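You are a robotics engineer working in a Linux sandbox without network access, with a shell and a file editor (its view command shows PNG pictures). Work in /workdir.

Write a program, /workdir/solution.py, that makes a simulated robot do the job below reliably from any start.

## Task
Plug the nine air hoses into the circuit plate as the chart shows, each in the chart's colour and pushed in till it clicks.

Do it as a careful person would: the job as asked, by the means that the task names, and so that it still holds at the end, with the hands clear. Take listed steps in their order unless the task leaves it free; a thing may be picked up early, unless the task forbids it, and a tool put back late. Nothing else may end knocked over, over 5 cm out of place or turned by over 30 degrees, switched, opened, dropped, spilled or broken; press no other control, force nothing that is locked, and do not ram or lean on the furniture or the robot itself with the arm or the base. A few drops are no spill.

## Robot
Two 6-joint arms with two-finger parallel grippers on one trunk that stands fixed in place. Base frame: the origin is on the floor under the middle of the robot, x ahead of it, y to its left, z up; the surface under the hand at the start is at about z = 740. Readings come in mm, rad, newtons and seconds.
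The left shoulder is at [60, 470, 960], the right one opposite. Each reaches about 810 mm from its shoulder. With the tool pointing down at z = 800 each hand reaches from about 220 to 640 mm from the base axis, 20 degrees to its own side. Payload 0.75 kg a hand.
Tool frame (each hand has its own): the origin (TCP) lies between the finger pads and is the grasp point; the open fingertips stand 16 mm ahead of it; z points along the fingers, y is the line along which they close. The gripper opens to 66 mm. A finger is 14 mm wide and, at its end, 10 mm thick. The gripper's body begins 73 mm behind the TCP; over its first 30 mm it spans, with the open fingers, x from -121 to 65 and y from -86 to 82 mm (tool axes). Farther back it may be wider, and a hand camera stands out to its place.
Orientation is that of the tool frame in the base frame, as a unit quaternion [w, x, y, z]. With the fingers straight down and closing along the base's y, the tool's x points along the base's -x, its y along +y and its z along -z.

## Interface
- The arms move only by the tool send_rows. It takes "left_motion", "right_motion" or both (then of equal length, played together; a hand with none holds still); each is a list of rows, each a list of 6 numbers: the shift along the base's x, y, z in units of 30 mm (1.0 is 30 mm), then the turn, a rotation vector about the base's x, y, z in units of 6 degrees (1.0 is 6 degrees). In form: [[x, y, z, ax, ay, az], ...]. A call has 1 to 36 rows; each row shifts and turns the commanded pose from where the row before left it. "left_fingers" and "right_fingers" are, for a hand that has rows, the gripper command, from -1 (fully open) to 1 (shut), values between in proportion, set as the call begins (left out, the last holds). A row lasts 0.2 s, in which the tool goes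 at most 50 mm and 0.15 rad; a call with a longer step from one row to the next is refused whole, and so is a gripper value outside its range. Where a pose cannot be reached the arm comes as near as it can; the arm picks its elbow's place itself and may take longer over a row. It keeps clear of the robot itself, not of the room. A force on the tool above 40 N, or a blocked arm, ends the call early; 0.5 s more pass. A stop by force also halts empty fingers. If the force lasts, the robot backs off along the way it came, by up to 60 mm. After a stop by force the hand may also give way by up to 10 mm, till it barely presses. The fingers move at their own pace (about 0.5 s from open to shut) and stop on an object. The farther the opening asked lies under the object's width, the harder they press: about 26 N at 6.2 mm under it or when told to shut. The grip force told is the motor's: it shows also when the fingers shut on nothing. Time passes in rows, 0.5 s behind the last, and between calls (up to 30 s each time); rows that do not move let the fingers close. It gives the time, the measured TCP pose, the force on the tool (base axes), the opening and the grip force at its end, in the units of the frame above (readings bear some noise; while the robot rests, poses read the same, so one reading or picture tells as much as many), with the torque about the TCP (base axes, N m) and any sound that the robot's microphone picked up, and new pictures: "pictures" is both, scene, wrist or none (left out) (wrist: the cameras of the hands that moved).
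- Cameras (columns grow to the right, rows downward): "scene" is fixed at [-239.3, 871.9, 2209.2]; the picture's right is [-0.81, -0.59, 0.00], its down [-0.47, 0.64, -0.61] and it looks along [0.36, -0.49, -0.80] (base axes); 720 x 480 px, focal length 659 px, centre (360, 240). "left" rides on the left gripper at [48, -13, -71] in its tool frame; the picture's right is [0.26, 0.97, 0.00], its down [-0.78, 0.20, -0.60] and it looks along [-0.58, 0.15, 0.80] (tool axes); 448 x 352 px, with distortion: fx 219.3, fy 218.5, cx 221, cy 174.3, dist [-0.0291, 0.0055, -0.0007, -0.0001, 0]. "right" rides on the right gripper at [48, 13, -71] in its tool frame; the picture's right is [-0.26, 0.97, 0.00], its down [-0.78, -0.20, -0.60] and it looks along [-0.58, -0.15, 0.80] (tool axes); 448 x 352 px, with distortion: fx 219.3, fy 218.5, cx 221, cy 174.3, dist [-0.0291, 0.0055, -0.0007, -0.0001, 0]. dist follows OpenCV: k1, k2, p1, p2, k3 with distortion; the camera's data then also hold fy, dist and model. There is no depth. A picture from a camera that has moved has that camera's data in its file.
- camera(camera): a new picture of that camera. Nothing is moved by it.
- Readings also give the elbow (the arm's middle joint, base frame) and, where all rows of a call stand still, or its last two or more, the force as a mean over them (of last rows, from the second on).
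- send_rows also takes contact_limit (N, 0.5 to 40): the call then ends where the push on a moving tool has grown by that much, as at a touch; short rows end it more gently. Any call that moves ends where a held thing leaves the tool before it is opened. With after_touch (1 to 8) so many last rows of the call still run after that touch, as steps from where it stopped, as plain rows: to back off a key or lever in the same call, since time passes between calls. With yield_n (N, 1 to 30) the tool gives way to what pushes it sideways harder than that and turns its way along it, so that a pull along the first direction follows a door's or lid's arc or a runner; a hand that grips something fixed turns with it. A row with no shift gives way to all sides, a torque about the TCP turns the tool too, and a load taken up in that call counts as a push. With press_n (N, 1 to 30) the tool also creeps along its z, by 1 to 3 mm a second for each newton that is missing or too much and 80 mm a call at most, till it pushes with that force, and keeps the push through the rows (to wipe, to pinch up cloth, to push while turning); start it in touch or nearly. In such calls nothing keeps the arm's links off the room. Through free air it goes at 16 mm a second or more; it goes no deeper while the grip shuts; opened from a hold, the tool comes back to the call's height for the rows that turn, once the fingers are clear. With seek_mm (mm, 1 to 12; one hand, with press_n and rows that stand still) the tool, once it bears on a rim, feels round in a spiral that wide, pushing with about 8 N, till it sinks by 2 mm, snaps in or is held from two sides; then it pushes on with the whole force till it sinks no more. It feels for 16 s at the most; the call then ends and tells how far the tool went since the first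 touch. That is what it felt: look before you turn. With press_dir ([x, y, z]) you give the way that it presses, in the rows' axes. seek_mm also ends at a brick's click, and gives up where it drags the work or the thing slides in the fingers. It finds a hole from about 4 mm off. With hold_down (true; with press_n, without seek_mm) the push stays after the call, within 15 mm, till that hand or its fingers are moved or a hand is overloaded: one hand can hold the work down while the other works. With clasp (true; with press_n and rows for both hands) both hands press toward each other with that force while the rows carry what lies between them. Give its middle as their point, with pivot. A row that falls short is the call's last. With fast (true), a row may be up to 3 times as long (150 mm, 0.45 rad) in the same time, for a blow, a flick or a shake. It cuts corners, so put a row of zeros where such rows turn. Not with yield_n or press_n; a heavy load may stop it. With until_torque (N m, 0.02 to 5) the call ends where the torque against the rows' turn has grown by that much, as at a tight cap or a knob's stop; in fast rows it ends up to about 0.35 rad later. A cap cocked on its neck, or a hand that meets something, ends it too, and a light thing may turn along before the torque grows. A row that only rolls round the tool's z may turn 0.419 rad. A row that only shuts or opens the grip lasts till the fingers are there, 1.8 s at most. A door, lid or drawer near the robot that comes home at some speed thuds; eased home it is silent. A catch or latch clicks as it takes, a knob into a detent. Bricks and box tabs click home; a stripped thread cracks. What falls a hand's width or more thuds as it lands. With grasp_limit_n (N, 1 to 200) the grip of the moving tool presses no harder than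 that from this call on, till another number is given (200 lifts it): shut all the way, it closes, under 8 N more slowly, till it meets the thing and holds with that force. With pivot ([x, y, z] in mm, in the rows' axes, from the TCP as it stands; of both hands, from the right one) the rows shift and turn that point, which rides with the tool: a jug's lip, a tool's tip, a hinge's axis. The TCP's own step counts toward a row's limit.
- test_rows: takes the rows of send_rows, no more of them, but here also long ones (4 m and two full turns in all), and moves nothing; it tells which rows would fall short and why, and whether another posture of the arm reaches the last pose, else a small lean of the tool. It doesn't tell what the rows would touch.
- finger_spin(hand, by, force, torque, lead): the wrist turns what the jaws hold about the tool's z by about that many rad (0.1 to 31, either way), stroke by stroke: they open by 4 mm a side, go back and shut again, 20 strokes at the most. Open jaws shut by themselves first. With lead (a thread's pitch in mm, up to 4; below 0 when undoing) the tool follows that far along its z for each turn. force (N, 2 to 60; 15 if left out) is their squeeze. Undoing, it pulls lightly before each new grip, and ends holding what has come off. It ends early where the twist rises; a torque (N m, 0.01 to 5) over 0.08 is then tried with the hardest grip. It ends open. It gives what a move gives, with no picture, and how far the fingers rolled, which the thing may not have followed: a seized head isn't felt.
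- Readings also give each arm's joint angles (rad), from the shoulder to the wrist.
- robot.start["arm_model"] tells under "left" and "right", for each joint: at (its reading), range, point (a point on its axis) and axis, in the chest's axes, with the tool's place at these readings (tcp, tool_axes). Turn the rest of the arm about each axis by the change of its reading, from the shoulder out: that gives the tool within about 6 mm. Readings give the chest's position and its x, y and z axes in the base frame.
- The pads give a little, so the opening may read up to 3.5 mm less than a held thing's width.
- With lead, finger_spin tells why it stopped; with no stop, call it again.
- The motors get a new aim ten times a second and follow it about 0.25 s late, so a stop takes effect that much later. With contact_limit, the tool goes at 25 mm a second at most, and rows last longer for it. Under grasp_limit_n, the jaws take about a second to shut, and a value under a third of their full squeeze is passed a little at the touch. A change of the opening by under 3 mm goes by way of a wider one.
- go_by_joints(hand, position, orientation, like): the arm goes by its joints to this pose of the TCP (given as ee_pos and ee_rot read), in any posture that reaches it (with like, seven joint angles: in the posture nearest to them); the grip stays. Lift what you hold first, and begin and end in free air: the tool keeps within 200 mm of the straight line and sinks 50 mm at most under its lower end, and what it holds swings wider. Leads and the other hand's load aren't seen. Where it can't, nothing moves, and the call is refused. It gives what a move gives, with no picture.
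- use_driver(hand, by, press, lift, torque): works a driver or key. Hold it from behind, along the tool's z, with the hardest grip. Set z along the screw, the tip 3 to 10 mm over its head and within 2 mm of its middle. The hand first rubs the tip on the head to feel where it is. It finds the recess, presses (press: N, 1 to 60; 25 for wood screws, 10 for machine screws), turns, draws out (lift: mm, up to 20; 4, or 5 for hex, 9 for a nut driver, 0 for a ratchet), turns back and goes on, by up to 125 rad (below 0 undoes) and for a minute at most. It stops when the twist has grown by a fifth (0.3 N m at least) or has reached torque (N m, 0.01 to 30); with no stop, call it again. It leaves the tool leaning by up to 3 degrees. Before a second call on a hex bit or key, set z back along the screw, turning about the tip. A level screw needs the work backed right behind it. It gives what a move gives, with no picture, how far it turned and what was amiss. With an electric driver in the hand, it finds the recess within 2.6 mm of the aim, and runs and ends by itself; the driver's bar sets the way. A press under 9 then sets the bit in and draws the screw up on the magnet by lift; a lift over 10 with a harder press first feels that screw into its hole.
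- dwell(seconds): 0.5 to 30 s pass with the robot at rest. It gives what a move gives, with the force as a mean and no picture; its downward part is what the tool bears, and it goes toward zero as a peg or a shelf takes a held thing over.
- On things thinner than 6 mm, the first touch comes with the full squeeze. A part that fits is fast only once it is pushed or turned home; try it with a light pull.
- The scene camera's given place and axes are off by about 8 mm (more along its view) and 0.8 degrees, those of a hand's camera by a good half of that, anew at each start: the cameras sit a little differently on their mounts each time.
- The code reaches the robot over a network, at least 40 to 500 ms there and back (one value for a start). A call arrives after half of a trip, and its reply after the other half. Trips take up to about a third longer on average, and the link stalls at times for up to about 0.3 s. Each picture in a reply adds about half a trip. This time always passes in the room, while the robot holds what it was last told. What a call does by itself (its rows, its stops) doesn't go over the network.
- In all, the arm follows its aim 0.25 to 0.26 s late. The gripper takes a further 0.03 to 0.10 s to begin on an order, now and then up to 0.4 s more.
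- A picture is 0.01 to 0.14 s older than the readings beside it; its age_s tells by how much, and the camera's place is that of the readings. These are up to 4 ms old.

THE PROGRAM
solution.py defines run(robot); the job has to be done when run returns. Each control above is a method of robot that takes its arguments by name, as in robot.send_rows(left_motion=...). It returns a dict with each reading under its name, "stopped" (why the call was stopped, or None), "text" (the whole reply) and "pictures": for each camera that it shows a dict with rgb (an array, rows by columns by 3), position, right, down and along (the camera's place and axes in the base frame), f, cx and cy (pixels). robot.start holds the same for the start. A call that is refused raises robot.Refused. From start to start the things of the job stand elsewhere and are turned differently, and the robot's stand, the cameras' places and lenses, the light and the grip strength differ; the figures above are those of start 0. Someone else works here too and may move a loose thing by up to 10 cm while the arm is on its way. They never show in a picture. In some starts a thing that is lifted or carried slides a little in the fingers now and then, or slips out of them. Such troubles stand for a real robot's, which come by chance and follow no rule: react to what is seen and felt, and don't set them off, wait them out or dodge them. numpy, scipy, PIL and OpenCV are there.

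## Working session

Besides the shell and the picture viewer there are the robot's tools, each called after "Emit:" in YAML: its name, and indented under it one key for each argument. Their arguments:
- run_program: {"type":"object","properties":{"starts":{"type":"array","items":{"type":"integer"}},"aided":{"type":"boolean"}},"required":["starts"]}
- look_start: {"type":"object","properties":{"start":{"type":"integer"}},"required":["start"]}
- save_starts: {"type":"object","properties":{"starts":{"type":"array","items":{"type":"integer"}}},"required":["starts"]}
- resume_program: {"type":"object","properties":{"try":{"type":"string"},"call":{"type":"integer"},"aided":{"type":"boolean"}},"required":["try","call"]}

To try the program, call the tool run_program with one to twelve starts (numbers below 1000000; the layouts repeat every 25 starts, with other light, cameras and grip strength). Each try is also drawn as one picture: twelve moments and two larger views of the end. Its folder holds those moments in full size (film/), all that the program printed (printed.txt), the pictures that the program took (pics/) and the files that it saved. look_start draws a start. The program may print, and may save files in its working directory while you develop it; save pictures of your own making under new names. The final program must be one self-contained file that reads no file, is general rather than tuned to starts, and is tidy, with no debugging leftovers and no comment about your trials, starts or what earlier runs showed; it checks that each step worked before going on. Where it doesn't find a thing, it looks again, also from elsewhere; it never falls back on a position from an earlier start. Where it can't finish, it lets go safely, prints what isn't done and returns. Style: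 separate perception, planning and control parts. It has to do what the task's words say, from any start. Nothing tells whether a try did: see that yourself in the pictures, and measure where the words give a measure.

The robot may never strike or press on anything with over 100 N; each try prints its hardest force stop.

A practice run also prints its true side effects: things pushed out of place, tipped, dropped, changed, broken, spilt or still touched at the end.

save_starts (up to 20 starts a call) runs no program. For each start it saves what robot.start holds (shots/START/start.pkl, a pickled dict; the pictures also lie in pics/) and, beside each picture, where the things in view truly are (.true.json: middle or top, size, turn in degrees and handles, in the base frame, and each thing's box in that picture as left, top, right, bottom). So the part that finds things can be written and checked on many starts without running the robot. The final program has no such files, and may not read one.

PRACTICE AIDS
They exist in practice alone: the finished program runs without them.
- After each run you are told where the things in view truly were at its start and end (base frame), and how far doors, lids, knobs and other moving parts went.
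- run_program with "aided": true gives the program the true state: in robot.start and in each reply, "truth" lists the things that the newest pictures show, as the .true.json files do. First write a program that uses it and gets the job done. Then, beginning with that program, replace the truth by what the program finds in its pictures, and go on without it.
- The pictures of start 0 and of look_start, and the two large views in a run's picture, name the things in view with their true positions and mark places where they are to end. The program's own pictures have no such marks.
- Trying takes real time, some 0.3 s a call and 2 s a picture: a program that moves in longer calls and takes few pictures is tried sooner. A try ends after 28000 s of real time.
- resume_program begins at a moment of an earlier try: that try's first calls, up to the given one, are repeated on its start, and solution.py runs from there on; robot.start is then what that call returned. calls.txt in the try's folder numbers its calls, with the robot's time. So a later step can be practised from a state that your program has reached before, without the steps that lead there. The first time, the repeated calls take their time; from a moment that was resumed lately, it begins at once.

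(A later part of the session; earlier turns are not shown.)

```bash
cd /workdir; ls; ls src dev | head -120; wc -l src/*.py solution.py; cat dev/mk.sh; cat dev/lg.sh
```

```text
__pycache__
dev
pics
runs
shots
solution.py
src
start0
v
dev:
D.pkl
ba.py
ba0.pkl
ba1.pkl
ba14.pkl
ba2.pkl
ba20.pkl
ba8.pkl
base.py
body.pkl
cal0.pkl
cal1.pkl
cal14.pkl
cal2.pkl
cal20.pkl
cal8.pkl
d_plan_old.py
e1.py
e2.py
e3.py
e4.py
e5.py
ed.py
err.py
err2.py
fine.py
force.py
ins.pkl
last_solution.py
layouts.pkl
lg.sh
lib.py
lifts.pkl
mk.sh
mont.py
names.py
order2_0.pkl
order2_2.pkl
order2_3.pkl
order_0_46.pkl
order_0_54.pkl
order_1_54.pkl
order_2_54.pkl
order_3_54.pkl
order_4_54.pkl
play.py
rec.py
src_018
src_020
src_023
src_027
src_031
t1.py
t10.py
t11.py
t12.py
t13.py
t14.py
t15.py
t16.py
t17.py
t18.py
t19.py
t2.py
t20.py
t21.py
t22.py
t23.py
t24.py
t25.py
t26.py
t27.py
t28.py
t29.py
t3.py
t30.py
t31.py
t32.py
t33.py
t34.py
t35.py
t36.py
t37.py
t4.py
t40.py
t41.py
t42.py
t43.py
t44.py
t45.py
t46.py
t47.py
t5.py
t50.py
t51.py
t52.py
t53.py
t54.py
t55.py
t56.py
t6.py
t60.py
t61.py
t62.py
t63.py
t64.py
t65.py
t66.py
t7.py
t70.py
t71.py
t72.py
t73.py
t74.py
t75.py
t8.py
t9.py
tmp.py
v1.py
   236 src/a_geometry.py
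   284 src/b_ports.py
   280 src/c_plugs.py
   683 src/d_plan.py
   246 src/e_control.py
   656 src/f_job.py
  2477 solution.py
  4862 total
#!/bin/bash
cd /workdir; (cat src/[a-z]_*.py dev/rec.py dev/$1.py; echo "RESUME=None;ONE=False;MAXT=12"; echo "$2") > solution.py; python3 -m py_compile solution.py
#!/bin/bash
# brief log
grep -E "${2:-TROUBLE|SEATED|Traceback|Error|stopped|reach|heard.: .(pop|thud)|real}" /workdir/runs/$1/log.txt | cut -c1-${3:-170}
```

```bash
cd /workdir; cat src/f_job.py
```

```text
# =============================================================================
# Control: the skills
# =============================================================================

# Views of the plate for the left hand (mirrored for the right): place from the plate's origin, azimuth and tilt.
PLATE_VIEWS = [((-30, 90, 108), -20, 0), ((-10, 60, 98), -55, 10), ((0, 60, 68), -80, 45),
               ((-30, 30, 68), -15, 45), ((20, 150, 108), -95, 10)]
# Where to look for hoses on the table, from the plate's origin, for the left hand (mirrored for the right).
TABLE_VIEWS = [(-30, 345), (150, 345), (-60, 460), (130, 460), (-80, 250), (260, 330),
               (60, 260), (40, 420), (250, 480), (-110, 370)]


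class Skills:
    """What the two hands can do with a hose. Every skill checks its result and raises Trouble if it fails."""

    def __init__(self, rig):
        self.rig = rig
        self.seated = set()                             # ports that have their plug
        self.unchecked = set()                          # those of them that have to be looked at
        self.grips = {hand: None for hand in HANDS}     # the plug that a hand holds, in its tool frame
        self.colour, self.ports = None, ()              # of the hose in hand
        self.setbacks = []
        self.dropped_at = None                          # where the hose in hand has left the fingers
        self.sighted = {}                               # for each colour, where plugs of it were last seen
        self.random = np.random.default_rng(0)

    @property
    def scene(self):
        return Scene(self.rig.calibration.plate(), self.seated, self.setbacks)

    def begin(self, colour, ports):
        self.colour, self.ports, self.setbacks, self.dropped_at = colour, ports, [], None

    def setback(self, hand, message):
        """Remember the pose at which a step has failed, and return the Trouble to raise."""
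        self.setbacks.append((hand, self.rig.pose(hand)))
        return Trouble(message)

    @contextmanager
    def planned(self, postures):
        """Should the enclosed step fail, its hands' planned postures count as setbacks too."""
        try:
            yield
        except Trouble:
            self.setbacks += [(hand, forward(hand, q)) for hand, q in postures.items()]
            raise

    def holders(self):
        """The hands that hold the hose, going by their openings."""
        for hand, grip in self.grips.items():
            if grip and self.rig.width(hand) < 1.2:
                self.grips[hand], self.dropped_at = None, self.rig.pose(hand).p
            elif grip and self.rig.width(hand) < 5 and not by_the_neck(grip):
                self.grips[hand] = NECK_GRIP
        return [hand for hand in HANDS if self.grips[hand]]

    def require_hold(self, *hands):
        if not set(hands) <= set(self.holders()):
            raise Trouble('the hose has slipped out of the fingers')

    def anchors(self):
        """The ports in which the hose in hand is seated."""
        return [name for name in self.ports if name in self.seated]

    def rivals(self):
        """For each other unfinished hose of the colour in hand, the ports in which it is seated."""
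        return [self.seated.intersection(ports) for colour, *ports in CHART
                if colour == self.colour and tuple(ports) != self.ports and not self.seated.issuperset(ports)]

    def doubted(self):
        """The ports that have to be looked at; a plug that is pulled out of any of them pops."""
        if self.rig.heard('pop'):
            self.unchecked = set(self.seated)
        return self.unchecked

    # ---- moving about ----

    def move(self, paths, speed, openings=None):
        """Follow paths; hands that meet something go back the way they came."""
        mishap = self.rig.follow(paths, speed, openings)
        if mishap:
            troubles = [self.setback(hand, f'a move has failed: {mishap}') for hand in paths]
            if 'left the tool' not in mishap:
                self.rig.follow(stretches(paths, self.rig.progress(paths), 0), 60.0)
            raise troubles[0]

    def travel(self, goals, speed=160.0, openings=None):
        """Take hands to one of their goal postures, clear of the scene and without stretching the hose."""
        rig, scene, grips = self.rig, self.scene, {hand: self.grips[hand] for hand in self.holders()}
        widths = {hand: HOLDING if hand in grips else max(rig.openings[hand], (openings or {}).get(hand, 0))
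                  for hand in HANDS}
        paths = route(scene, {hand: rig.posture(hand) for hand in HANDS}, goals, widths,
                      hose_load(scene, self.colour, grips, self.anchors()))
        self.move(paths, min(speed, 120.0) if set(grips) & set(goals) else speed, openings)
        for hand in rig.adrift & set(goals):
            rig.go_by_joints(hand, paths[hand][-1])

    def glide(self, goals, speed=80.0):
        """Take hands to poses along straight lines."""
        self.move({hand: straight_path(hand, self.rig.posture(hand), goal) for hand, goal in goals.items()}, speed)

    def rest(self, *hands):
        self.travel({hand: rest_postures(self.scene, hand) for hand in hands}, 200.0)

    def withdraw(self, hand):
        """Draw the empty fingers back and go out of the way."""
        for goal in way_back(self.scene, hand, self.rig.pose(hand), self.rig.openings[hand]):
            self.glide({hand: goal})
        self.rest(hand)

    def regroup(self):
        """After a failed step, take empty hands out of the way and raise the others off the plate."""
        rig = self.rig
        rig.wait(1.0)
        holders = self.holders()
        for hand in HANDS:
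            if hand not in holders and norm(rig.pose(hand).p - forward(hand, rest_postures(self.scene, hand)[0]).p) > 30:
                rig.fingers(hand, max(rig.openings[hand], RELEASE_OPENING))
                self.withdraw(hand)
        rise = TABLE_Z + PORT_HEIGHT + 70 - min((rig.pose(hand).p[2] for hand in holders), default=np.inf)
        if rise > 5:
            self.glide({hand: rig.pose(hand).shifted(rise * UP) for hand in holders}, 60.0)
        for hand in holders:
            self.inspect_grip(hand)

    # ---- looking ----

    def survey(self, hand):
        """Find the plate and calibrate an arm on its ports."""
        calibration, good = self.rig.calibration, 0
        for count, (place, azimuth, tilt) in enumerate(PLATE_VIEWS * 4):
            offset = np.multiply(place, [1, SIDE[hand], 1]) + (count >= 5) * self.random.uniform([-60, -60, 0], 60)
            pose = Pose(calibration.plate().p + offset, leaning(np.radians(azimuth) * SIDE[hand], np.radians(tilt)))
            self.travel({hand: postures_near(hand, pose)}, 200.0)
            picture = self.rig.look(hand)
            good += calibration.search(picture) if good < 2 else len(calibration.learn(picture, 8)) >= 3
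            if good == len(PLATE_VIEWS):
                calibration.refit()
                return self.rest(hand)
        raise Trouble(f'the {hand} camera does not find the plate')

    def look_down(self, place, distance):
        """A picture of a place on the table, by the hand on that side."""
        hand = 'left' if place[1] > self.scene.plate.p[1] else 'right'
        if norm((self.rig.pose(OTHER[hand]).p - place)[:2]) < 300:
            self.rest(OTHER[hand])
        distance += 80 * over_plate(self.scene, place, 25)
        self.travel({hand: viewing_postures(hand, np.r_[place[:2], TABLE_Z], distance)}, 200.0, {hand: FULL_OPENING})
        return self.rig.look(hand)

    def find_hose(self):
        """Look over the table, first where the colour was last seen, for plugs: those seen, and the easiest pick."""
        scene, lead, length = self.scene, self.sighted.get(self.colour), HOSE_LENGTH[self.colour]
        views = [np.r_[scene.plate.p[:2] + [x, y * side], TABLE_Z] for x, y in TABLE_VIEWS for side in (-1, 1)]
        if lead is not None:
            views = [lead] + sorted(views, key=lambda view: norm(view - lead))
        anchors = [scene.port(name) for ports in self.rivals() for name in ports]
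        seen, options, visited = [], [], []
        while views and len(visited) < 30 and cheapest(options)[0] >= 15 * min(len(options), 8):
            view = views.pop(0)
            if not on_bench(scene, view) or any(norm(view - other) < 50 for other in visited):
                continue
            visited.append(view)
            picture = self.look_down(view, 235)
            plugs = {colour: [plug for plug in lying_plugs(picture, colour) if on_table(scene, picture, plug)]
                     for colour in TINTS}
            for colour in plugs:
                places = [plug.centre for plug in plugs[colour] if not plug.doubtful]
                if places:
                    self.sighted[colour] = np.mean(places, axis=0)
            free = [plug for plug in plugs[self.colour] if all(norm(plug.tail - anchor) > length for anchor in anchors)]
            seen += free
            options.append(plan_pick(scene, free, sum(plugs.values(), [])))
            views = [np.r_[plug.point(along)[:2], TABLE_Z] for plug in free for along in (0, -length - 40)] + views
        return seen, cheapest(options)

    def find_pinch(self, plug):
        """Look along the hose of a lying plug for the easiest place to pinch it."""
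        picture = self.look_down(plug.point(-0.5 * HOSE_LENGTH[self.colour]), 280)
        self.rest(picture.hand)
        return plan_pinch(self.scene.in_detail(), hose_stretches(picture, self.colour, plug))

    def find_loose(self, centre, reaching):
        """Look round a place for a plug of the hose in hand, however it lies, that is in no port."""
        rig, scene, options = self.rig, self.scene.in_detail(), []
        for count, place in enumerate([centre] + places_round(centre, [110], [0])[::2], 1):
            hand = 'left' if place[1] > 0 else 'right'
            self.travel({hand: viewing_postures(hand, place, 260)}, 200.0, {hand: FULL_OPENING})
            pictures = [rig.look(hand)]
            self.travel({hand: [shifted_posture(hand, rig.posture(hand), 70 * SIDE[hand] * rig.pose(hand).R[:, 1])]})
            pictures.append(rig.look(hand))
            self.rest(hand)
            for plug in loose_plugs(pictures, self.colour, scene.seated_plugs()):
                distance, height = norm(plug.centre - centre), plug.centre[2] - TABLE_Z
                foreign = self.anchors() and (height < 13 and self.rivals() or distance > HOSE_LENGTH[self.colour] + 45)
                note('loose', P(plug), plug.doubtful, foreign)
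                if on_bench(scene, plug.centre) and not foreign:
                    cost, option = plan_retrieval(scene, plug, reaching)
                    note('cost', cost)
                    options.append((cost + 0.1 * distance + 40 * (height < 22), option))
            if cheapest(options)[0] < 25 + 15 * count:
                break
        return chosen(cheapest([option for option in options if option[0] < 250]), f'take the loose {self.colour} hose')

    def check_ports(self, names):
        """Look at doubted ports with a free hand; one that is seen to be empty counts as not done."""
        rig, free = self.rig, [hand for hand in HANDS if hand not in self.holders()]
        for name in sorted(names, key=PORT_NAMES.index) * 3:
            scene, poses = self.scene, {hand: rig.pose(hand) for hand in HANDS}
            view = name in self.doubted() and plan_view(scene, scene.port(name), free, poses)[1]
            if not view:
                continue
            hand, q = view
            self.travel({hand: [q]}, 200.0, {hand: FULL_OPENING})
            picture = rig.look(hand)
            self.setbacks.append((hand, rig.pose(hand)))
            self.rest(hand)
            for port in list(self.unchecked):
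                empty = find_port(picture, scene.port(port), 3) is not None
                if empty != shows_barrel(picture, PORT_COLOURS[port], seated_plug(scene.port(port))):
                    note('checked', port, not empty)
                    self.unchecked.remove(port)
                    if empty:
                        self.seated.remove(port)
        note('unchecked', self.unchecked)
        self.unchecked -= set(names)

    def review(self):
        """Look at every port that counts as done."""
        self.unchecked = set(self.seated)
        self.check_ports(set(self.seated))

    def sight_lying(self, hand, expected):
        """A closer look at a plug that has been seen on the table."""
        plugs = lying_plugs(self.rig.look(hand), self.colour)
        distance, plug = cheapest([(norm(plug.centre - expected.centre), plug) for plug in plugs])
        if distance < 20 and plug.doubtful and plug.axis @ expected.axis < 0:
            plug = plug.reversed()
        if distance > 20 or plug.axis @ expected.axis < 0.8:
            raise Trouble('the plug is not where it was')
        return plug

    def sight_hanging(self, hand, expected):
        """The free plug of the hose that the other hand holds, and the picture of it; it may still be swinging."""
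        tolerance = min(28 + 4 * len(self.setbacks), 70) if self.anchors() else 70
        for _ in range(3):
            self.require_hold(OTHER[hand])
            picture = self.rig.look(hand)
            plug = hanging_plug(picture, self.colour, expected, tolerance, self.scene.seated_plugs())
            note('hanging', plug and P(plug))
            if plug:
                return plug, picture
            self.rig.wait(1.5)
        raise self.setback(hand, 'the hanging plug is not in view')

    def sight_offered(self, hand, expected, grip):
        """The plug that the other hand offers, and the plug at which to aim `grip` to take it."""
        if self.anchors() and by_the_neck(grip):
            plug, pictures = expected, [self.rig.look(either) for either in HANDS]
        else:
            plug, *pictures = self.sight_hanging(hand, expected)
        if by_the_neck(grip):
            note('neck', neck_place(pictures, self.colour, plug, NECK) - plug.point(-NECK))
        return plug, neck_target(plug, neck_place(pictures, self.colour, plug, NECK)) if by_the_neck(grip) else plug

    def inspect_grip(self, hand, picture=None):
        """Measure anew how the plug sits in the fingers."""
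        if not by_the_neck(self.grips[hand]):
            picture = picture or self.rig.look(hand)
            self.grips[hand] = held_plug(picture, self.colour, self.rig.pose(hand), self.grips[hand])
        return self.grips[hand]

    # ---- taking hold and letting go ----

    def close(self, hand, plug):
        """Shut the fingers on a plug or on its hose's neck."""
        grip = plug.carried(self.rig.pose(hand).inverse())
        self.rig.fingers(hand, 0)
        narrowest, widest = (1.2, 10) if by_the_neck(grip) else (9.5, 16)
        if not narrowest < self.rig.width(hand) < widest:
            raise self.setback(hand, 'the fingers have missed the plug')
< truncated lines 284-344 >
...      plug = fit_plug([rig.look(hand)], self.colour, plug, near_prior(plug, 2.5, 0.06), 10)
                note('refit', P(plug))
                if plug.quality < 0.3:
                    raise Trouble('the plug is not where it was')
            rig.settle(hand, pose_around(plug, grip, azimuth), 1.5, 3)
            self.close(hand, plug)
        self.glide({hand: rig.pose(hand).shifted(60 * UP + 0.15 * (centre - plug.centre))}, 50.0)
        if not self.anchors():
            self.lift(hand)

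    def hand_over(self, handover):
        """Let the free plug hang where planned and take hold of it with the other hand."""
        rig, holder, taker, grip = self.rig, handover.holder, handover.taker, handover.grip

        def goal():
            return pose_around(target, grip, handover.azimuth)

        with self.planned({holder: handover.holding, taker: handover.taking}):
            self.travel({holder: [handover.holding]})
            target = self.grips[holder].carried(rig.pose(holder)) if self.anchors() else Plug(handover.place, -UP)
            self.travel({taker: [posture_near(taker, stand_off(goal(), STAND_OFFS[0]), handover.taking)]},
                        openings={taker: FULL_OPENING})
            plug, target = self.sight_offered(taker, target, grip)
            if not self.anchors() and not handover.suits(goal()):
                note('SHIFT', handover.place - plug.centre)
                self.glide({holder: rig.pose(holder).shifted(handover.place - plug.centre)}, 30.0)
                plug, target = self.sight_offered(taker, Plug(handover.place, plug.axis), grip)
            for stage, calm in zip(STAND_OFFS[1:], (12, 6)):
                for _ in range(4):
                    self.glide({taker: stand_off(goal(), stage)})
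                    before, (plug, target) = target, self.sight_offered(taker, plug, grip)
                    if norm(target.centre - before.centre) < calm:
                        break
                    rig.wait(1.0)
            rig.settle(taker, goal(), 1.5, 3)
            self.close(taker, target)
        if not self.anchors():
            self.glide({holder: rig.pose(holder).shifted(-45 * UP)})

    def let_go(self, hand, opening=RELEASE_OPENING):
        self.rig.fingers(hand, opening)
        self.grips[hand] = None
        self.withdraw(hand)

    def pass_on(self, hand, site):
        """With both hands on the hose, leave it hanging from the other one."""
        holder = OTHER[hand]
        handover = chosen(plan_handover(self.scene, self.colour, holder, self.grips[holder], self.grips[hand], site),
                          'pass the hose on')
        self.travel({hand: [handover.taking], holder: [shifted_posture(holder, handover.holding, -40 * UP)]})
        self.require_hold(holder)
        self.let_go(hand, FULL_OPENING)

    def put_down(self):
        """Let go of the hose in hand; one that is in no port is laid on the table beside the plate."""
        holders = self.holders()
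        for hand in holders[1:]:
            self.let_go(hand)
        if holders and not self.anchors():
            hand = holders[0]
            plug = Plug(np.r_[self.scene.plate.p[:2] + [-40, 300 * SIDE[hand]], TABLE_Z + 30], [-1, 0, 0])
            pose = pose_around(plug, AIR_GRIP, 0)
            self.travel({hand: postures_near(hand, pose.shifted([80, 0, HOSE_LENGTH[self.colour]]))})
            self.glide({hand: pose})
        for hand in holders[:1]:
            self.let_go(hand)

    # ---- plugging in ----

    def bring_first(self, hand, ports):
        """Bring a hand's plug over the first port, and the other end near it."""
        other = OTHER[hand]
        way, waiting = chosen(plan_first_plug(self.scene, self.colour, hand, ports, self.grips), f'reach {ports[0]}')
        self.travel({hand: [way.over(100)], other: [shifted_posture(other, waiting, 55 * UP)]})
        self.require_hold(hand, other)
        self.glide({hand: forward(hand, way.over(45)), other: forward(other, waiting)})
        return way

    def bring_second(self, hand, name):
        way = chosen(cheapest(ways_to(self.scene, hand, name, self.grips[hand])), f'reach {name}')
        self.travel({hand: [way.over(90)]}, 90.0)
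        return way

    def tip(self, hand):
        return self.rig.pose(hand).to_world(self.grips[hand].tip)

    def plug_in(self, way):
        """Guide the plug to its port by the camera, feel for the hole and push till it clicks."""
        rig, hand, port, search = self.rig, way.hand, way.port, HoleSearch(way.azimuth)

        def aim(height):
            return pose_around(plug_over(port + search.best(), height), self.grips[hand], way.azimuth)

        for attempt in range(9):
            if attempt % 3 == 0:
                self.glide({hand: aim(18)}, 60.0)
                self.require_hold(hand)
                picture = rig.look(hand)
                fit = fit_for_plugging(self.inspect_grip(hand, picture))
                port, _ = rig.calibration.port_as_seen(picture, way.name, self.seated)
                note('held', P(self.grips[hand]), 'port', _, port - way.port)
                if not fit:
                    raise Trouble('the plug has shifted in the fingers')
            for height in (9, 4, 4):
                if rig.nudge(hand, rig.pose(hand).step_to(aim(height)))['stopped']:
                    raise self.setback(hand, f'the way to {way.name} is blocked')
                if height < 9 and norm((aim(height).p - rig.pose(hand).p)[:2]) < 1.3:
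                    break
            note('above', (self.tip(hand) - port) @ about_z(way.azimuth), 'for', search.best() @ about_z(way.azimuth))
            rig.heard('snap')
            rig.exert(hand, aim(-1.5).p - rig.pose(hand).p, [-2 * UP])
            landing = self.tip(hand) - port
            note('landing', landing @ about_z(way.azimuth))
            if self.seat(hand, port):
                note('SEATED', way.name, hand, attempt, landing @ about_z(way.azimuth), (self.tip(hand) - port) @ about_z(way.azimuth))
                self.seated.add(way.name)
                rig.exert(hand, 0 * UP, [0 * UP])
                return
            search.missed(landing)
        raise self.setback(hand, f'the plug does not click into {way.name}')

    def seat(self, hand, port):
        """Push the plug home, or else draw it out again. True if the port has taken it."""
        for fresh_grip in (False, True):
            if fresh_grip:
                self.rig.exert(hand, 0 * UP, [0 * UP])
                self.rig.fingers(hand, RELEASE_OPENING)
                self.rig.fingers(hand, 0)
            if self.push_home(hand, port):
                return True
            if self.draw_out(hand, port):
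                return False
        raise self.setback(hand, 'the plug is stuck in its port without a click')

    def work(self, hand, shift, force, stuck):
        """Push or pull a plug along its pin; a stuck one is rocked to all sides meanwhile."""
        ahead, aside, _ = about_z(heading(self.rig.pose(hand).R[:, 2])).T
        sways = [-ahead, ahead, -aside, aside] if stuck else []
        self.rig.exert(hand, shift * UP, [force * UP + 6.0 * sway for sway in sways] + [force * UP])
        self.require_hold(hand)

    def push_home(self, hand, port):
        """Push ever harder while the pin sinks into the port. True at the click, False if it bears on the rim."""
        stuck = False
        for force in (5, 8, 11, 13, 15, 17, 17):
            before, rocked = self.tip(hand)[2], stuck
            self.work(hand, -2.0, -force, stuck)
            offset = self.tip(hand) - port
            note('push', force, offset)
            if self.rig.heard('snap'):
                return True
            stuck = before - self.tip(hand)[2] < 0.7
            if rocked and stuck and offset[2] > -2.5 or offset[2] < -PIN_LENGTH - 4 or norm(offset[:2]) > 7:
                break
        return False

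    def draw_out(self, hand, port):
        """Lift a plug that has not clicked clear of its port. False if the port holds it fast."""
        for force in (3, 6, 9, 12, 12):
            self.work(hand, 6.0 if force == 3 else 3.0, force, force > 6)
            if self.tip(hand)[2] > port[2] + 4:
                return True
        return False


# =============================================================================
# Control: the job
# =============================================================================

class Job:
    """Works through the chart, choosing each step from what the hands hold and which ports are done."""

    TURNS = 20                  # at one hose or another
    FAILURES_PER_HOSE = 3
    STEPS_PER_HOSE = 24
    AWKWARD = 220               # the cost of a pick beyond which the hose is rather pulled clear first
    OUT_OF_REACH = 400          # the cost of reaching a port beyond which the hose is rather left to the other hand
    TROUBLES_PER_HOLD = 4       # after so many, a hose that is in no port is put down and taken afresh

    def __init__(self, robot):
        self.skills = Skills(Rig(robot))
        self.roles = {}
        self.failures = Counter()

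    def run(self):
        skills = self.skills
        if any(self.attempt(self.prepare) for _ in range(3)):
            for colour, ports in itertools.islice(iter(self.next_hose, None), self.TURNS):
                self.connect(colour, ports)
                self.failures[ports] += not skills.seated.issuperset(ports)
                if skills.doubted() or not self.next_hose():
                    self.attempt(skills.review)
        self.attempt(skills.regroup)
        for colour, ports in self.unfinished():
            print(f'Not done: the {colour} hose from {ports[0]} to {ports[1]}.')
        if not self.unfinished():
            print('All nine hoses are plugged in.')

    def unfinished(self):
        return [(colour, tuple(ports)) for colour, *ports in CHART if not self.skills.seated.issuperset(ports)]

    def next_hose(self):
        """The hose to work on: of those that have failed least often, first one with an end in a port."""
        return min((hose for hose in self.unfinished() if self.failures[hose[1]] < self.FAILURES_PER_HOSE), default=None,
                   key=lambda hose: (self.failures[hose[1]], self.skills.seated.isdisjoint(hose[1])))

    def attempt(self, action):
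        try:
            action()
        except (Trouble, self.skills.rig.robot.Refused) as trouble:
            print(f'Setback: {trouble}')
            return False
        return True

    def prepare(self):
        skills = self.skills
        for hand in HANDS:
            skills.rig.go_by_joints(hand, min(rest_postures(skills.scene, hand), key=strain))
        for hand in HANDS:
            skills.survey(hand)

    def connect(self, colour, ports):
        """Plug in one hose, or leave it safely."""
        skills, troubles = self.skills, 0
        skills.begin(colour, ports)
        for _ in range(self.STEPS_PER_HOSE):
            if not self.attempt(self.step):
                troubles += 1
                self.attempt(skills.regroup)
                if troubles % self.TROUBLES_PER_HOLD == 0 and not skills.anchors():
                    self.attempt(skills.put_down)
                    self.roles.pop(ports, None)
            if skills.seated.issuperset(ports) or troubles == 3 * self.TROUBLES_PER_HOLD:
                break
        if not self.attempt(skills.put_down):
            for hand in skills.holders():
                self.attempt(lambda: skills.let_go(hand))

    def step(self):
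        """Do the next thing for the hose in hand."""
        skills = self.skills
        if skills.anchors():
            self.step_to_second_port()
        else:
            self.step_to_first_port()

    def step_to_first_port(self):
        skills = self.skills
        colour, ports, scene, grips, holders = skills.colour, skills.ports, skills.scene, skills.grips, skills.holders()
        if ports not in self.roles:
            self.roles[ports] = chosen(plan_roles(scene, colour, ports), f'reach {ports[0]} and {ports[1]}')
        (first, name), (second, last) = self.roles[ports]
        site = (scene.port(name) + scene.port(last)) / 2
        wanted = {hand: AIR_GRIP if hand in (first, second) else NECK_GRIP for hand in HANDS}
        amiss = [hand for hand in holders
                 if not (by_the_neck(grips[hand]) if wanted[hand] is NECK_GRIP else fit_for_plugging(grips[hand]))]
        if not holders:
            self.fetch()
        elif len(holders) == 1:
            hand = holders[0]
            skills.hand_over(chosen(plan_handover(scene, colour, hand, grips[hand], wanted[OTHER[hand]], site), 'hand over'))
        elif amiss:
            skills.pass_on(amiss[0], site)
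        else:
            skills.plug_in(skills.bring_first(first, (name, last)))
            skills.let_go(first)

    def step_to_second_port(self):
        skills = self.skills
        colour, scene, grips, holders = skills.colour, skills.scene, skills.grips, skills.holders()
        anchor, = skills.anchors()
        name, = set(skills.ports) - {anchor}
        necks = [hand for hand in holders if by_the_neck(grips[hand])]
        ready = [hand for hand in holders if fit_for_plugging(grips[hand])]
        if len(holders) == 2:
            skills.let_go(OTHER[(ready or necks or holders)[0]])
        elif anchor in skills.doubted():
            skills.check_ports([anchor])
            if holders and not skills.anchors():
                skills.lift(holders[0])
        elif not holders:
            skills.retrieve(scene.port(anchor), reaching_costs(scene, name))
        elif reaching_costs(scene, name)[OTHER[necks[0]] if necks else holders[0]] > self.OUT_OF_REACH:
            skills.let_go(holders[0])
        elif ready:
            skills.plug_in(skills.bring_second(ready[0], name))
            skills.let_go(ready[0])
        else:
            hand = holders[0]
            skills.hand_over(chosen(plan_anchored_handover(scene, colour, hand, grips[hand], anchor), 'change grips'))

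    def fetch(self):
        """Get a hose in hand: one that has fallen on the plate, or else one from the table."""
        skills = self.skills
        middle, fallen = skills.scene.plate.to_world([40, 0, 0]), skills.dropped_at
        skills.dropped_at = None
        if fallen is not None and abs(fallen[1] - middle[1]) < 220:
            skills.retrieve(np.r_[fallen[:2], middle[2]], dict.fromkeys(HANDS, 0))
            return
        seen, pick = skills.find_hose()
        if not seen:
            skills.retrieve(middle, dict.fromkeys(HANDS, 0))
            return
        if pick[0] > self.AWKWARD:
            cost, pinch = skills.find_pinch(max(seen, key=lambda plug: plug.quality - plug.doubtful))
            if self.AWKWARD + cost < pick[0]:
                skills.pull_clear(*pinch)
                return
        skills.pick(*chosen(pick, f'pick a {skills.colour} hose'))


def run(robot):
    Job(robot).run()
```

```bash
cd /workdir; sed -n 278,350p src/f_job.py
```

```text
        """Shut the fingers on a plug or on its hose's neck."""
        grip = plug.carried(self.rig.pose(hand).inverse())
        self.rig.fingers(hand, 0)
        narrowest, widest = (1.2, 10) if by_the_neck(grip) else (9.5, 16)
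        if not narrowest < self.rig.width(hand) < widest:
            raise self.setback(hand, 'the fingers have missed the plug')
        self.grips[hand] = grip
        self.inspect_grip(hand)

    def lower(self, hand, goal, height):
        """Bring the fingers down to a height over their goal, unless they meet something."""
        rig = self.rig
        if not postures(hand, goal):
            raise Trouble('the hose lies out of reach')
        if rig.pose(hand).p[2] > goal.p[2] + height + 20:
            self.glide({hand: goal.shifted(height * UP)}, 60.0)
        else:
            rig.settle(hand, goal.shifted(height * UP), 1.5, 2)
        if rig.force(hand)[2] > 12 and rig.pose(hand).p[2] > goal.p[2] + height + 3:
            raise Trouble('something is in the way of the fingers')

    def pick(self, plug, hand, grip, q):
        """Pick a hose off the table by one end and lift it till it hangs."""
        rig = self.rig
        if rig.pose(OTHER[hand]).p[2] < 1000:
            self.rest(OTHER[hand])
        with self.planned({hand: q}):
            self.travel({hand: [shifted_posture(hand, q, 50 * UP)]}, openings={hand: PICK_OPENING})
            for height in (14, 5):
                plug = self.sight_lying(hand, plug)
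                goal = pose_around(plug, grip, heading(-plug.axis))
                self.lower(hand, goal, height)
            rig.settle(hand, goal, 1.2, 2)
            self.close(hand, plug)
        self.glide({hand: goal.shifted(70 * UP - 25 * plug.axis)})
        self.lift(hand)

    def lift(self, hand):
        self.travel({hand: [lifted_posture(hand, self.rig.posture(hand), HOSE_LENGTH[self.colour])]})
        self.require_hold(hand)

    def pull_clear(self, hand, q):
        """Pinch a hose whose plugs cannot be picked where they lie, and drag it towards the open table."""
        rig, plate, goal = self.rig, self.scene.plate, forward(hand, q)
        with self.planned({hand: q}):
            self.travel({hand: [shifted_posture(hand, q, 60 * UP)]}, openings={hand: PINCH_OPENING})
            self.lower(hand, goal, 25)
            self.lower(hand, goal, 10)
            rig.settle(hand, goal, 1.2, 3)
            rig.fingers(hand, 0)
            if rig.width(hand) < 1.2:
                raise Trouble('the fingers have missed the hose')
        shift = 80 * unit((plate.to_world([40, 400 * np.sign(goal.p[1] - plate.p[1]), 0]) - goal.p) * [0.5, 1, 0])
        self.glide({hand: goal.shifted(shift + 12 * UP)}, 50.0)
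        self.let_go(hand)

    def retrieve(self, centre, reaching):
        """Take hold again of a hose that has come to rest near a place on the plate."""
        rig = self.rig
        plug, hand, grip, q = self.find_loose(centre, reaching)
        note('retrieve', P(plug), hand, P(grip), q)
        azimuth = heading(forward(hand, q).R[:, 1]) - np.pi / 2
        with self.planned({hand: q}):
            self.travel({hand: [posture_near(hand, stand_off(forward(hand, q), (70, 0)), q)]}, openings={hand: PICK_OPENING})
            for back in (30, 8):
                self.glide({hand: stand_off(pose_around(plug, grip, azimuth), (back, 0))}, 50.0)
                plug = fit_plug([rig.look(hand)], self.colour, plug, near_prior(plug, 2.5, 0.06), 10)
                note('refit', P(plug))
                if plug.quality < 0.3:
                    raise Trouble('the plug is not where it was')
            rig.settle(hand, pose_around(plug, grip, azimuth), 1.5, 3)
            self.close(hand, plug)
        self.glide({hand: rig.pose(hand).shifted(60 * UP + 0.15 * (centre - plug.centre))}, 50.0)
```

```bash
cd /workdir; cat src/e_control.py
```

```text
# =============================================================================
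# Control: moving the arms and taking pictures
# =============================================================================

ROW_UNITS = np.array([30.0] * 3 + [np.radians(6.0)] * 3)
ROWS_PER_CALL = 36


def finger_command(opening):
    return float(np.clip(1 - 2 * opening / FULL_OPENING, -1, 1))


def fell_short(reply):
    return any('out of reach' in key for key in reply)


class Play:
    """Predicts where the soft joints of an arm come to rest, relative to their command."""

    def __init__(self, hand):
        self.hand = hand
        self.learnt = np.zeros((2, 6))      # for falling and for rising joints

    def lag(self, q, direction):
        """Reading minus command; `direction` runs from -1 (falling) to 1 (rising) for each joint."""
        elbow, wrist, tool = arm_frames(self.hand, q)
        outward = unit(np.r_[(wrist - SHOULDER[self.hand])[:2], 0])
        lever = 0.6 * wrist + 0.4 * tool.p
        sag = np.array([0, 3.7e-5 * (lever - SHOULDER[self.hand]) @ outward,
                        2.7e-5 * (lever - elbow) @ outward, 0, 0, 0])
        friction = np.array([0.003, 0.004, 0.004, 0.003, 0.003, 0.002]) + 0.55 * np.abs(sag)
        rising = (direction + 1) / 2
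        return sag - direction * friction + (1 - rising) * self.learnt[0] + rising * self.learnt[1]

    def observe(self, q, direction, lag):
        surprise = np.clip(lag - self.lag(q, direction), -0.01, 0.01)
        self.learnt += 0.35 * surprise * np.array([direction <= -1, direction >= 1])


class Rig:
    """The robot, moved and read in true poses."""

    def __init__(self, robot):
        self.robot = robot
        self.readings = dict(robot.start)
        self.calibration = Calibration()
        self.play = {hand: Play(hand) for hand in HANDS}
        self.command = {hand: self.read_pose(hand) for hand in HANDS}
        self.adrift = set(HANDS)        # hands whose commanded pose is only estimated
        self.openings = {hand: FULL_OPENING for hand in HANDS}
        self.sounds = ''

    # ---- readings ----

    def take_in(self, reply):
        self.readings.update(reply)
        self.sounds += ' ' + str(reply.get('heard', ''))
        return reply

    def heard(self, sound):
        """Whether a sound has been heard since this was last asked."""
        before, self.sounds = self.sounds, self.sounds.replace(sound, '')
        return before != self.sounds

    def joints(self, hand):
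        return joint_angles(self.readings, hand)

    def posture(self, hand):
        return self.joints(hand) + self.calibration.joint_errors(hand)

    def read_pose(self, hand):
        return Pose(self.readings[hand + '_ee_pos'], from_quaternion(self.readings[hand + '_ee_rot']))

    def pose(self, hand):
        return self.calibration.correction(hand, self.joints(hand)) @ self.read_pose(hand)

    def width(self, hand):
        return float(self.readings[hand + '_width'])

    def force(self, hand):
        return np.array(self.readings[hand + '_ft_force'], float)

    def look(self, hand):
        data = self.take_in(self.robot.camera(camera=hand))['pictures'][hand]
        picture = Picture(hand, data, self.joints(hand))
        picture.pose = self.calibration.camera_pose(picture)
        return picture

    # ---- motion ----

    def send(self, commands, openings=None):
        """Play equally long lists of commanded poses, one list for each hand that takes part."""
        chains = {hand: [self.command[hand]] for hand in commands}
        for poses in zip(*commands.values()):
            steps = [chain[-1].step_to(pose) for chain, pose in zip(chains.values(), poses)]
            parts = 1 + int(max(max(norm(step[:3]) / 48, norm(step[3:]) / 0.145) for step in steps))
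            for chain, step in zip(chains.values(), steps):
                chain += [chain[-1].moved(step * (k + 1) / parts) for k in range(parts)]
        fingers = {hand + '_fingers': finger_command(opening) for hand, opening in (openings or {}).items()}
        self.openings.update(openings or {})
        while True:
            rows = {hand + '_motion': [(a.step_to(b) / ROW_UNITS).tolist() for a, b in zip(chain[:ROWS_PER_CALL], chain[1:])]
                    for hand, chain in chains.items()}
            reply = self.take_in(self.robot.send_rows(pictures='none', **rows, **fingers))
            chains = {hand: chain[ROWS_PER_CALL:] or chain[-1:] for hand, chain in chains.items()}
            self.command.update({hand: chain[0] for hand, chain in chains.items()})
            if reply['stopped'] or fell_short(reply):
                self.command.update({hand: self.command_for(hand, self.joints(hand), np.zeros(6)) for hand in chains})
                self.adrift.update(chains)
                return reply
            if max(map(len, chains.values())) == 1:
                return reply

    def command_for(self, hand, q, direction):
        """The pose to command for the joints, arriving in `direction`, to come to rest at the readings q."""
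        return forward(hand, q - self.play[hand].lag(q, direction))

    def go_by_joints(self, hand, posture):
        """Go to a true posture by an absolute command, after which the commanded pose is known."""
        q = posture - self.calibration.joint_errors(hand)
        pose = self.command_for(hand, q, np.clip((q - self.joints(hand)) / 0.004, -1, 1))
        try:
            reply = self.take_in(self.robot.go_by_joints(
                hand=hand, position=pose.p.tolist(), orientation=to_quaternion(pose.R), like=np.insert(q, 2, 0).tolist()))
        except self.robot.Refused:
            return False
        if reply['stopped']:
            self.command[hand] = self.command_for(hand, self.joints(hand), np.zeros(6))
            self.adrift.add(hand)
        else:
            self.command[hand] = pose
            self.adrift.discard(hand)
        return not reply['stopped']

    def fingers(self, hand, opening):
        self.send({hand: [self.command[hand]] * 3}, {hand: opening})

    def wait(self, seconds):
        self.take_in(self.robot.dwell(seconds=seconds))

    def progress(self, paths):
        """The share of their paths that the hands have come."""
        poses, scale = {hand: self.pose(hand) for hand in paths}, [1] * 3 + [100] * 3
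        return min(np.linspace(0, 1, 51), key=lambda share: sum(
            norm(poses[hand].step_to(forward(hand, along(path, share))) * scale) for hand, path in paths.items()))

    def follow(self, paths, speed, openings=None):
        """Move along paths, each a list of true postures, at up to `speed` mm/s. Returns what went wrong, or None.

        Where rows fall short, mostly at a straight wrist, the arms go on by their joints for a stretch.
        """
        for _ in range(4):
            reply = self.stream(paths, speed, openings)
            if reply['stopped'] or not fell_short(reply):
                return reply['stopped']
            shares = np.minimum(self.progress(paths) + np.arange(0.04, 0.3, 0.02), 1)
            bent = [share for share in shares if all(abs(along(path, share)[4]) > 0.2 for path in paths.values())]
            paths = stretches(paths, (bent or shares[-1:])[0], 1)
            if not all(self.go_by_joints(hand, path[0]) for hand, path in paths.items()):
                break
        return 'the way is out of reach'

    def stream(self, paths, speed, openings):
        """Send paths as rows that start and stop gently and allow for the joints' play."""
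        grid = np.linspace(0, 1, 41)
        effort = np.zeros(len(grid) - 1)
        for hand, path in paths.items():
            qs = np.array([along(path, s) for s in grid])
            poses = [forward(hand, q) for q in qs]
            steps = np.array([a.step_to(b) for a, b in zip(poses, poses[1:])])
            effort = np.max([effort, np.linalg.norm(steps[:, :3], axis=1) / (0.2 * speed),
                             np.linalg.norm(steps[:, 3:], axis=1) / 0.11,
                             np.abs(np.diff(qs, axis=0)).max(1) / 0.2], axis=0)
        done = np.r_[0, np.cumsum(effort + 1e-6)]
        pace = np.minimum(1, np.minimum(*(np.arange(1, int(done[-1]) + 5)[::d] for d in (1, -1))) / 4)
        marks = np.interp(np.cumsum(pace) / pace.sum() * done[-1], done, grid)
        commands, directions = {}, {}
        for hand, path in paths.items():
            errors = self.calibration.joint_errors(hand)
            qs = np.array([along(path, s) for s in np.r_[0, marks]]) - errors
            direction, commands[hand] = np.zeros(6), []
            slack = self.command_for(hand, qs[0], direction).step_to(self.command[hand])
            for before, q, share in zip(qs, qs[1:], np.linspace(1, 0, len(qs))[1:]):
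                direction = np.clip(direction + (q - before) / 0.004, -1, 1)
                commands[hand].append(self.command_for(hand, q, direction).moved(slack * share ** 4))
            directions[hand] = direction
        reply = self.send(commands, openings)
        for hand in set(paths) - self.adrift:
            self.play[hand].observe(self.joints(hand), directions[hand], self.joints(hand) - self.commanded_joints(hand))
        return reply

    def joint_step(self, hand, step):
        """The joints' changes for a small step of the tool (shift and turn), and the direction of each."""
        weights = np.array([1.0] * 3 + [90.0] * 3)
        J = arm_jacobian(hand, self.joints(hand)) * weights[:, None]
        ease = np.diag([10.0, 10.0, 10.0, 25.0, 15.0, 15.0]) ** 2
        change = np.linalg.solve(J.T @ J + ease, J.T @ (step * weights))
        moving = np.abs(change) * np.linalg.norm(J, axis=0) > 0.35
        return change * moving, np.sign(change) * moving

    def nudge(self, hand, step):
        """Make a small step, allowing for the joints' play."""
        q, play = self.joints(hand), self.play[hand]
        change, direction = self.joint_step(hand, step)
        commanded = self.commanded_joints(hand)
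        slack = np.clip((q - commanded - play.lag(q, direction)) * direction, 0, None)
        commanded += change + 0.85 * direction * slack
        stride = self.command[hand].step_to(forward(hand, commanded))
        rows = 2 + int(max(norm(stride[:3]) / 8, norm(stride[3:]) / 0.06))
        reply = self.send({hand: [self.command[hand].moved(stride * (k + 1) / rows) for k in range(rows)]})
        if hand not in self.adrift:
            moved = (self.joints(hand) - q) * direction > 0.0015
            play.observe(q, direction * moved, self.joints(hand) - commanded)
        return reply

    def exert(self, hand, shift, forces):
        """Command a small shift and, on top of it, what the soft joints need to exert one force after the other."""
        q = self.joints(hand)
        change, direction = self.joint_step(hand, np.r_[shift, 0, 0, 0])
        unloaded = q + change - self.play[hand].lag(q, direction)
        poses = [self.command[hand]]
        for force in forces:
            stride = poses[-1].step_to(forward(hand, unloaded + deflection(hand, q, force)))
            rows = 2 + int(max(norm(stride[:3]) / 8, norm(stride[3:]) / 0.06))
            poses += [poses[-1].moved(stride * (k + 1) / rows) for k in range(rows)]
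        return self.send({hand: poses[1:]})

    def commanded_joints(self, hand):
        q = self.joints(hand)
        J = arm_jacobian(hand, q) * np.array([1.0] * 3 + [200.0] * 3)[:, None]
        for _ in range(3):
            gap = forward(hand, q).step_to(self.command[hand]) * ([1.0] * 3 + [200.0] * 3)
            q = q + np.linalg.solve(J.T @ J + 25 * np.eye(6), J.T @ gap)
        return q

    def settle(self, hand, goal, tolerance=1.0, tries=5):
        """Nudge the tool till it is within `tolerance` mm of `goal`; returns the distance left."""
        for _ in range(tries):
            step = self.pose(hand).step_to(goal)
            if norm(step[:3]) < tolerance and norm(step[3:]) < 0.03:
                break
            if self.nudge(hand, step)['stopped'] or -self.force(hand) @ unit(step[:3]) > 22:
                break
        return norm(goal.p - self.pose(hand).p)
```

```bash
cd /workdir; cat dev/rec.py dev/x7.py; cat dev/v2.py; cat dev/ed.py; cat dev/names.py; ls runs | tail -30; ls runs/031_start95
```

```text
# ---------------- development only ----------------
import pickle, traceback, time, copy
np.set_printoptions(precision=2, suppress=True, linewidth=200)
D=np.radians
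class Rec:
    def __init__(s,robot): s.r=robot; s.start=robot.start; s.Refused=robot.Refused; s.n=0; s.f=open('log.txt','w'); s.pics=open('pics.seq','wb'); s.moves=[]; s.t0=time.time(); s.last=dict(robot.start)
    def __getattr__(s,name):
        def call(**k):
            o=getattr(s.r,name)(**k); s.n+=1; s.last.update(o)
            ex={a:b for a,b in o.items() if a not in('stopped','text','t','pictures','truth','chest position','chest axes','stops so far') and not a.startswith(('left_','right_')) and 'joints allow' not in a}
            if name=='camera': s.f.write(f'{s.n} camera {k}\n')
            else:
                hs=[h for h in HANDS if h+'_motion' in k or k.get('hand')==h]
                s.f.write(f"{s.n} {name} t={o.get('t')} "+' '.join(f"{h} n={len(k.get(h+'_motion',[]))} p={o[h+'_ee_pos']} F={o[h+'_ft_force']} w={o[h+'_width']}" for h in hs)+f" {({a:b for a,b in k.items() if not a.endswith('motion') and a!='pictures'}) or ''} {(o.get('stopped') or '')[:110]} {({a:b for a,b in ex.items() if not a.startswith('stopped')}) or ''}\n")
            s.f.flush(); return o
        return call
def note(*a):
    REC.f.write('   # '+' '.join(str(x.round(2) if isinstance(x,np.ndarray) else round(x,2) if isinstance(x,float) else x) for x in a)+'\n'); REC.f.flush()
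_look=Rig.look
def _look2(self,hand):
    p=_look(self,hand); pickle.dump(plain((REC.n,p,{h:self.pose(h) for h in HANDS})),REC.pics); REC.pics.flush(); return p
Rig.look=_look2
_send=Rig.send
def _send2(self,commands,*a,**k):
    o=_send(self,commands,*a,**k)
    for h in commands: REC.moves.append((REC.n,h,commands[h][-1],{x:y for x,y in o.items() if x.startswith(h) or x=='stopped'},k))
    return o
Rig.send=_send2
def plain(o):
    if isinstance(o,Picture): return {'__cls':'Picture',**{k:plain(v) for k,v in o.__dict__.items() if k not in('colours','brightness','brass','_purity')},'_purity':{}}
    if type(o).__name__ in globals() and hasattr(o,'__dict__') and not isinstance(o,(Rec,np.ndarray)): return {'__cls':type(o).__name__,**{k:plain(v) for k,v in o.__dict__.items() if k not in('robot','rig')}}
    if isinstance(o,dict): return {k:plain(v) for k,v in o.items()}
    if isinstance(o,(list,tuple)): return type(o)(plain(v) for v in o)
    return o
def unplain(o):
    if isinstance(o,dict):
        d={k:unplain(v) for k,v in o.items() if k!='__cls'}
        if '__cls' not in o: return d
        x=object.__new__(globals()[o['__cls']]); x.__dict__.update(d); return x
    if isinstance(o,(list,tuple)): return type(o)(unplain(v) for v in o)
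    return o
def checkpoint(rig,name,**extra):
    note('CHECKPOINT',name,REC.n); pickle.dump(plain(dict(rig=rig,**extra)),open(f'cp_{name}.pkl','wb'))
def restore(path):
    d=unplain(pickle.load(open('/workdir/runs/'+path,'rb'))); d['rig'].robot=REC; return d
def harness(fn,robot):
    global REC
    REC=Rec(robot)
    try: fn(REC)
    except Exception: note(traceback.format_exc()); __import__("builtins").print(traceback.format_exc()[-600:])
    finally:
        pickle.dump(plain(REC.moves),open('moves.pkl','wb')); note('real',time.time()-REC.t0)
E6=np.array([1,1,1,57,57,57])
def P(pl): return f'{pl.centre.round(1)} ax{pl.axis.round(2)*1} q{pl.quality:.2f} ang {np.degrees(np.arctan2(pl.axis[0],pl.axis[2])):.1f}'
def _wrap(cls,name,after=None):
    f=getattr(cls,name)
    def g(self,*a,**k):
        note('>>',name,*[x for x in a if isinstance(x,(str,tuple))]); r=f(self,*a,**k)
        if after: after(self,a,r)
        return r
    setattr(cls,name,g)
for _n in ('survey','pick','hand_over','let_go','pass_on','bring_first','bring_second','plug_in','regroup','retrieve','review','begin','check_ports','lift'): _wrap(Skills,_n)
_wrap(Skills,'close',lambda s,a,r: note('expected',P(a[1].carried(s.rig.pose(a[0]).inverse())),'got',P(s.grips[a[0]])))
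_wrap(Skills,'find_hose',lambda s,a,r: r[1][1] and note('PICK',r[1][0],P(r[1][1][0]),r[1][1][1],np.degrees(grip_angle(r[1][1][2])),r[1][1][0].doubtful))
_wrap(Skills,'find_pinch',lambda s,a,r: note('PINCH',r))
_wrap(Skills,'pull_clear')
_wrap(Rig,'settle',lambda s,a,r: note('left',s.pose(a[0]).step_to(a[1])*E6))
def save(job,name):
    sk=job.skills; checkpoint(sk.rig,name,state={k:v for k,v in sk.__dict__.items() if k not in('rig','random')},roles=job.roles)
def reload(robot,path):
    d=restore(path); job=Job(robot); job.skills.rig=d['rig']; job.skills.__dict__.update(d['state']); job.roles=d['roles'];  return job
class Enough(Exception): pass
_step=Job.step
def _step2(self):
    save(self,str(REC.n)); _step(self)
Job.step=_step2
_print=print; _count=[0]
def print(*a):
    note('TROUBLE' if 'Setback' in a[0] else 'PRINT',*a); _print(REC.n,a[0][:80]); _count[0]+='Setback' in a[0]
    if _count[0]>MAXT: raise Enough()
def go(robot):
    try:
        if RESUME:
            job=reload(robot,RESUME); job.prepare=lambda: None
            if ONE: job.connect(job.skills.colour,job.skills.ports); save(job,str(REC.n)); return
        else: job=Job(robot)
        job.run(); save(job,str(REC.n))
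    except Enough: pass
def run(robot): harness(go,robot)
exec(open('/workdir/dev/lib.py').read())
run=sys.argv[1]; P=load(run); ns=[int(a) for a in sys.argv[2:]]
mont([big(P[n][0]) for n in ns],'v/m.png',3,1,True,[str(n) for n in ns])
def sub(path,old,new,count=1):
    path='/workdir/src/'+path if '/' not in path else path
    s=open(path).read(); assert old in s,(path,old); open(path,'w').write(s.replace(old,new) if count==0 else s.replace(old,new,count))
def between(path,a,b,new):
    path='/workdir/src/'+path if '/' not in path else path
    s=open(path).read(); i=s.index(a); j=s.index(b,i) if b else len(s); open(path,'w').write(s[:i]+new+s[j:])
C,D_,E_,F='c_plugs.py','d_plan.py','e_control.py','f_job.py'
# crude check for undefined global names
import symtable,builtins,sys
src=open('/workdir/solution.py').read(); top=symtable.symtable(src,'s','exec')
defined={s.get_name() for s in top.get_symbols() if s.is_assigned() or s.is_imported() or s.is_namespace()}|set(dir(builtins))|{'REC'}
used=set()
def walk(t):
    for s in t.get_symbols():
        if s.is_global() and s.is_referenced():
            used.add(s.get_name())
            if s.get_name() not in defined: print('undefined',s.get_name(),'in',t.get_name())
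    for c in t.get_children(): walk(c)
walk(top)
print('unused',[n for n in sorted(defined-used-set(dir(builtins)))])
025_start79
026_start77
027_start77
027_start78
027_start80
027_start81
027_start82
027_start83
027_start84
027_start86
027_start87
027_start93
028_start87
029_start87
030_start77
030_start83
030_start84
030_start87
031_start85
031_start88
031_start89
031_start90
031_start91
031_start92
031_start94
031_start95
031_start96
031_start97
031_start98
031_start99
calls.txt
cp_108.pkl
cp_122.pkl
cp_135.pkl
cp_147.pkl
cp_160.pkl
cp_174.pkl
cp_194.pkl
cp_209.pkl
cp_222.pkl
cp_236.pkl
cp_24.pkl
cp_250.pkl
cp_267.pkl
cp_282.pkl
cp_286.pkl
cp_298.pkl
cp_312.pkl
cp_324.pkl
cp_327.pkl
cp_339.pkl
cp_342.pkl
cp_354.pkl
cp_357.pkl
cp_363.pkl
cp_37.pkl
cp_377.pkl
cp_381.pkl
cp_411.pkl
cp_436.pkl
cp_472.pkl
cp_485.pkl
cp_488.pkl
cp_499.pkl
cp_50.pkl
cp_502.pkl
cp_530.pkl
cp_545.pkl
cp_557.pkl
cp_571.pkl
cp_592.pkl
cp_606.pkl
cp_618.pkl
cp_632.pkl
cp_64.pkl
cp_646.pkl
cp_662.pkl
cp_674.pkl
cp_687.pkl
cp_700.pkl
cp_716.pkl
cp_729.pkl
cp_743.pkl
cp_795.pkl
cp_83.pkl
cp_98.pkl
film
film.png
log.txt
moves.pkl
pics
pics.seq
printed.txt
solution.py
```

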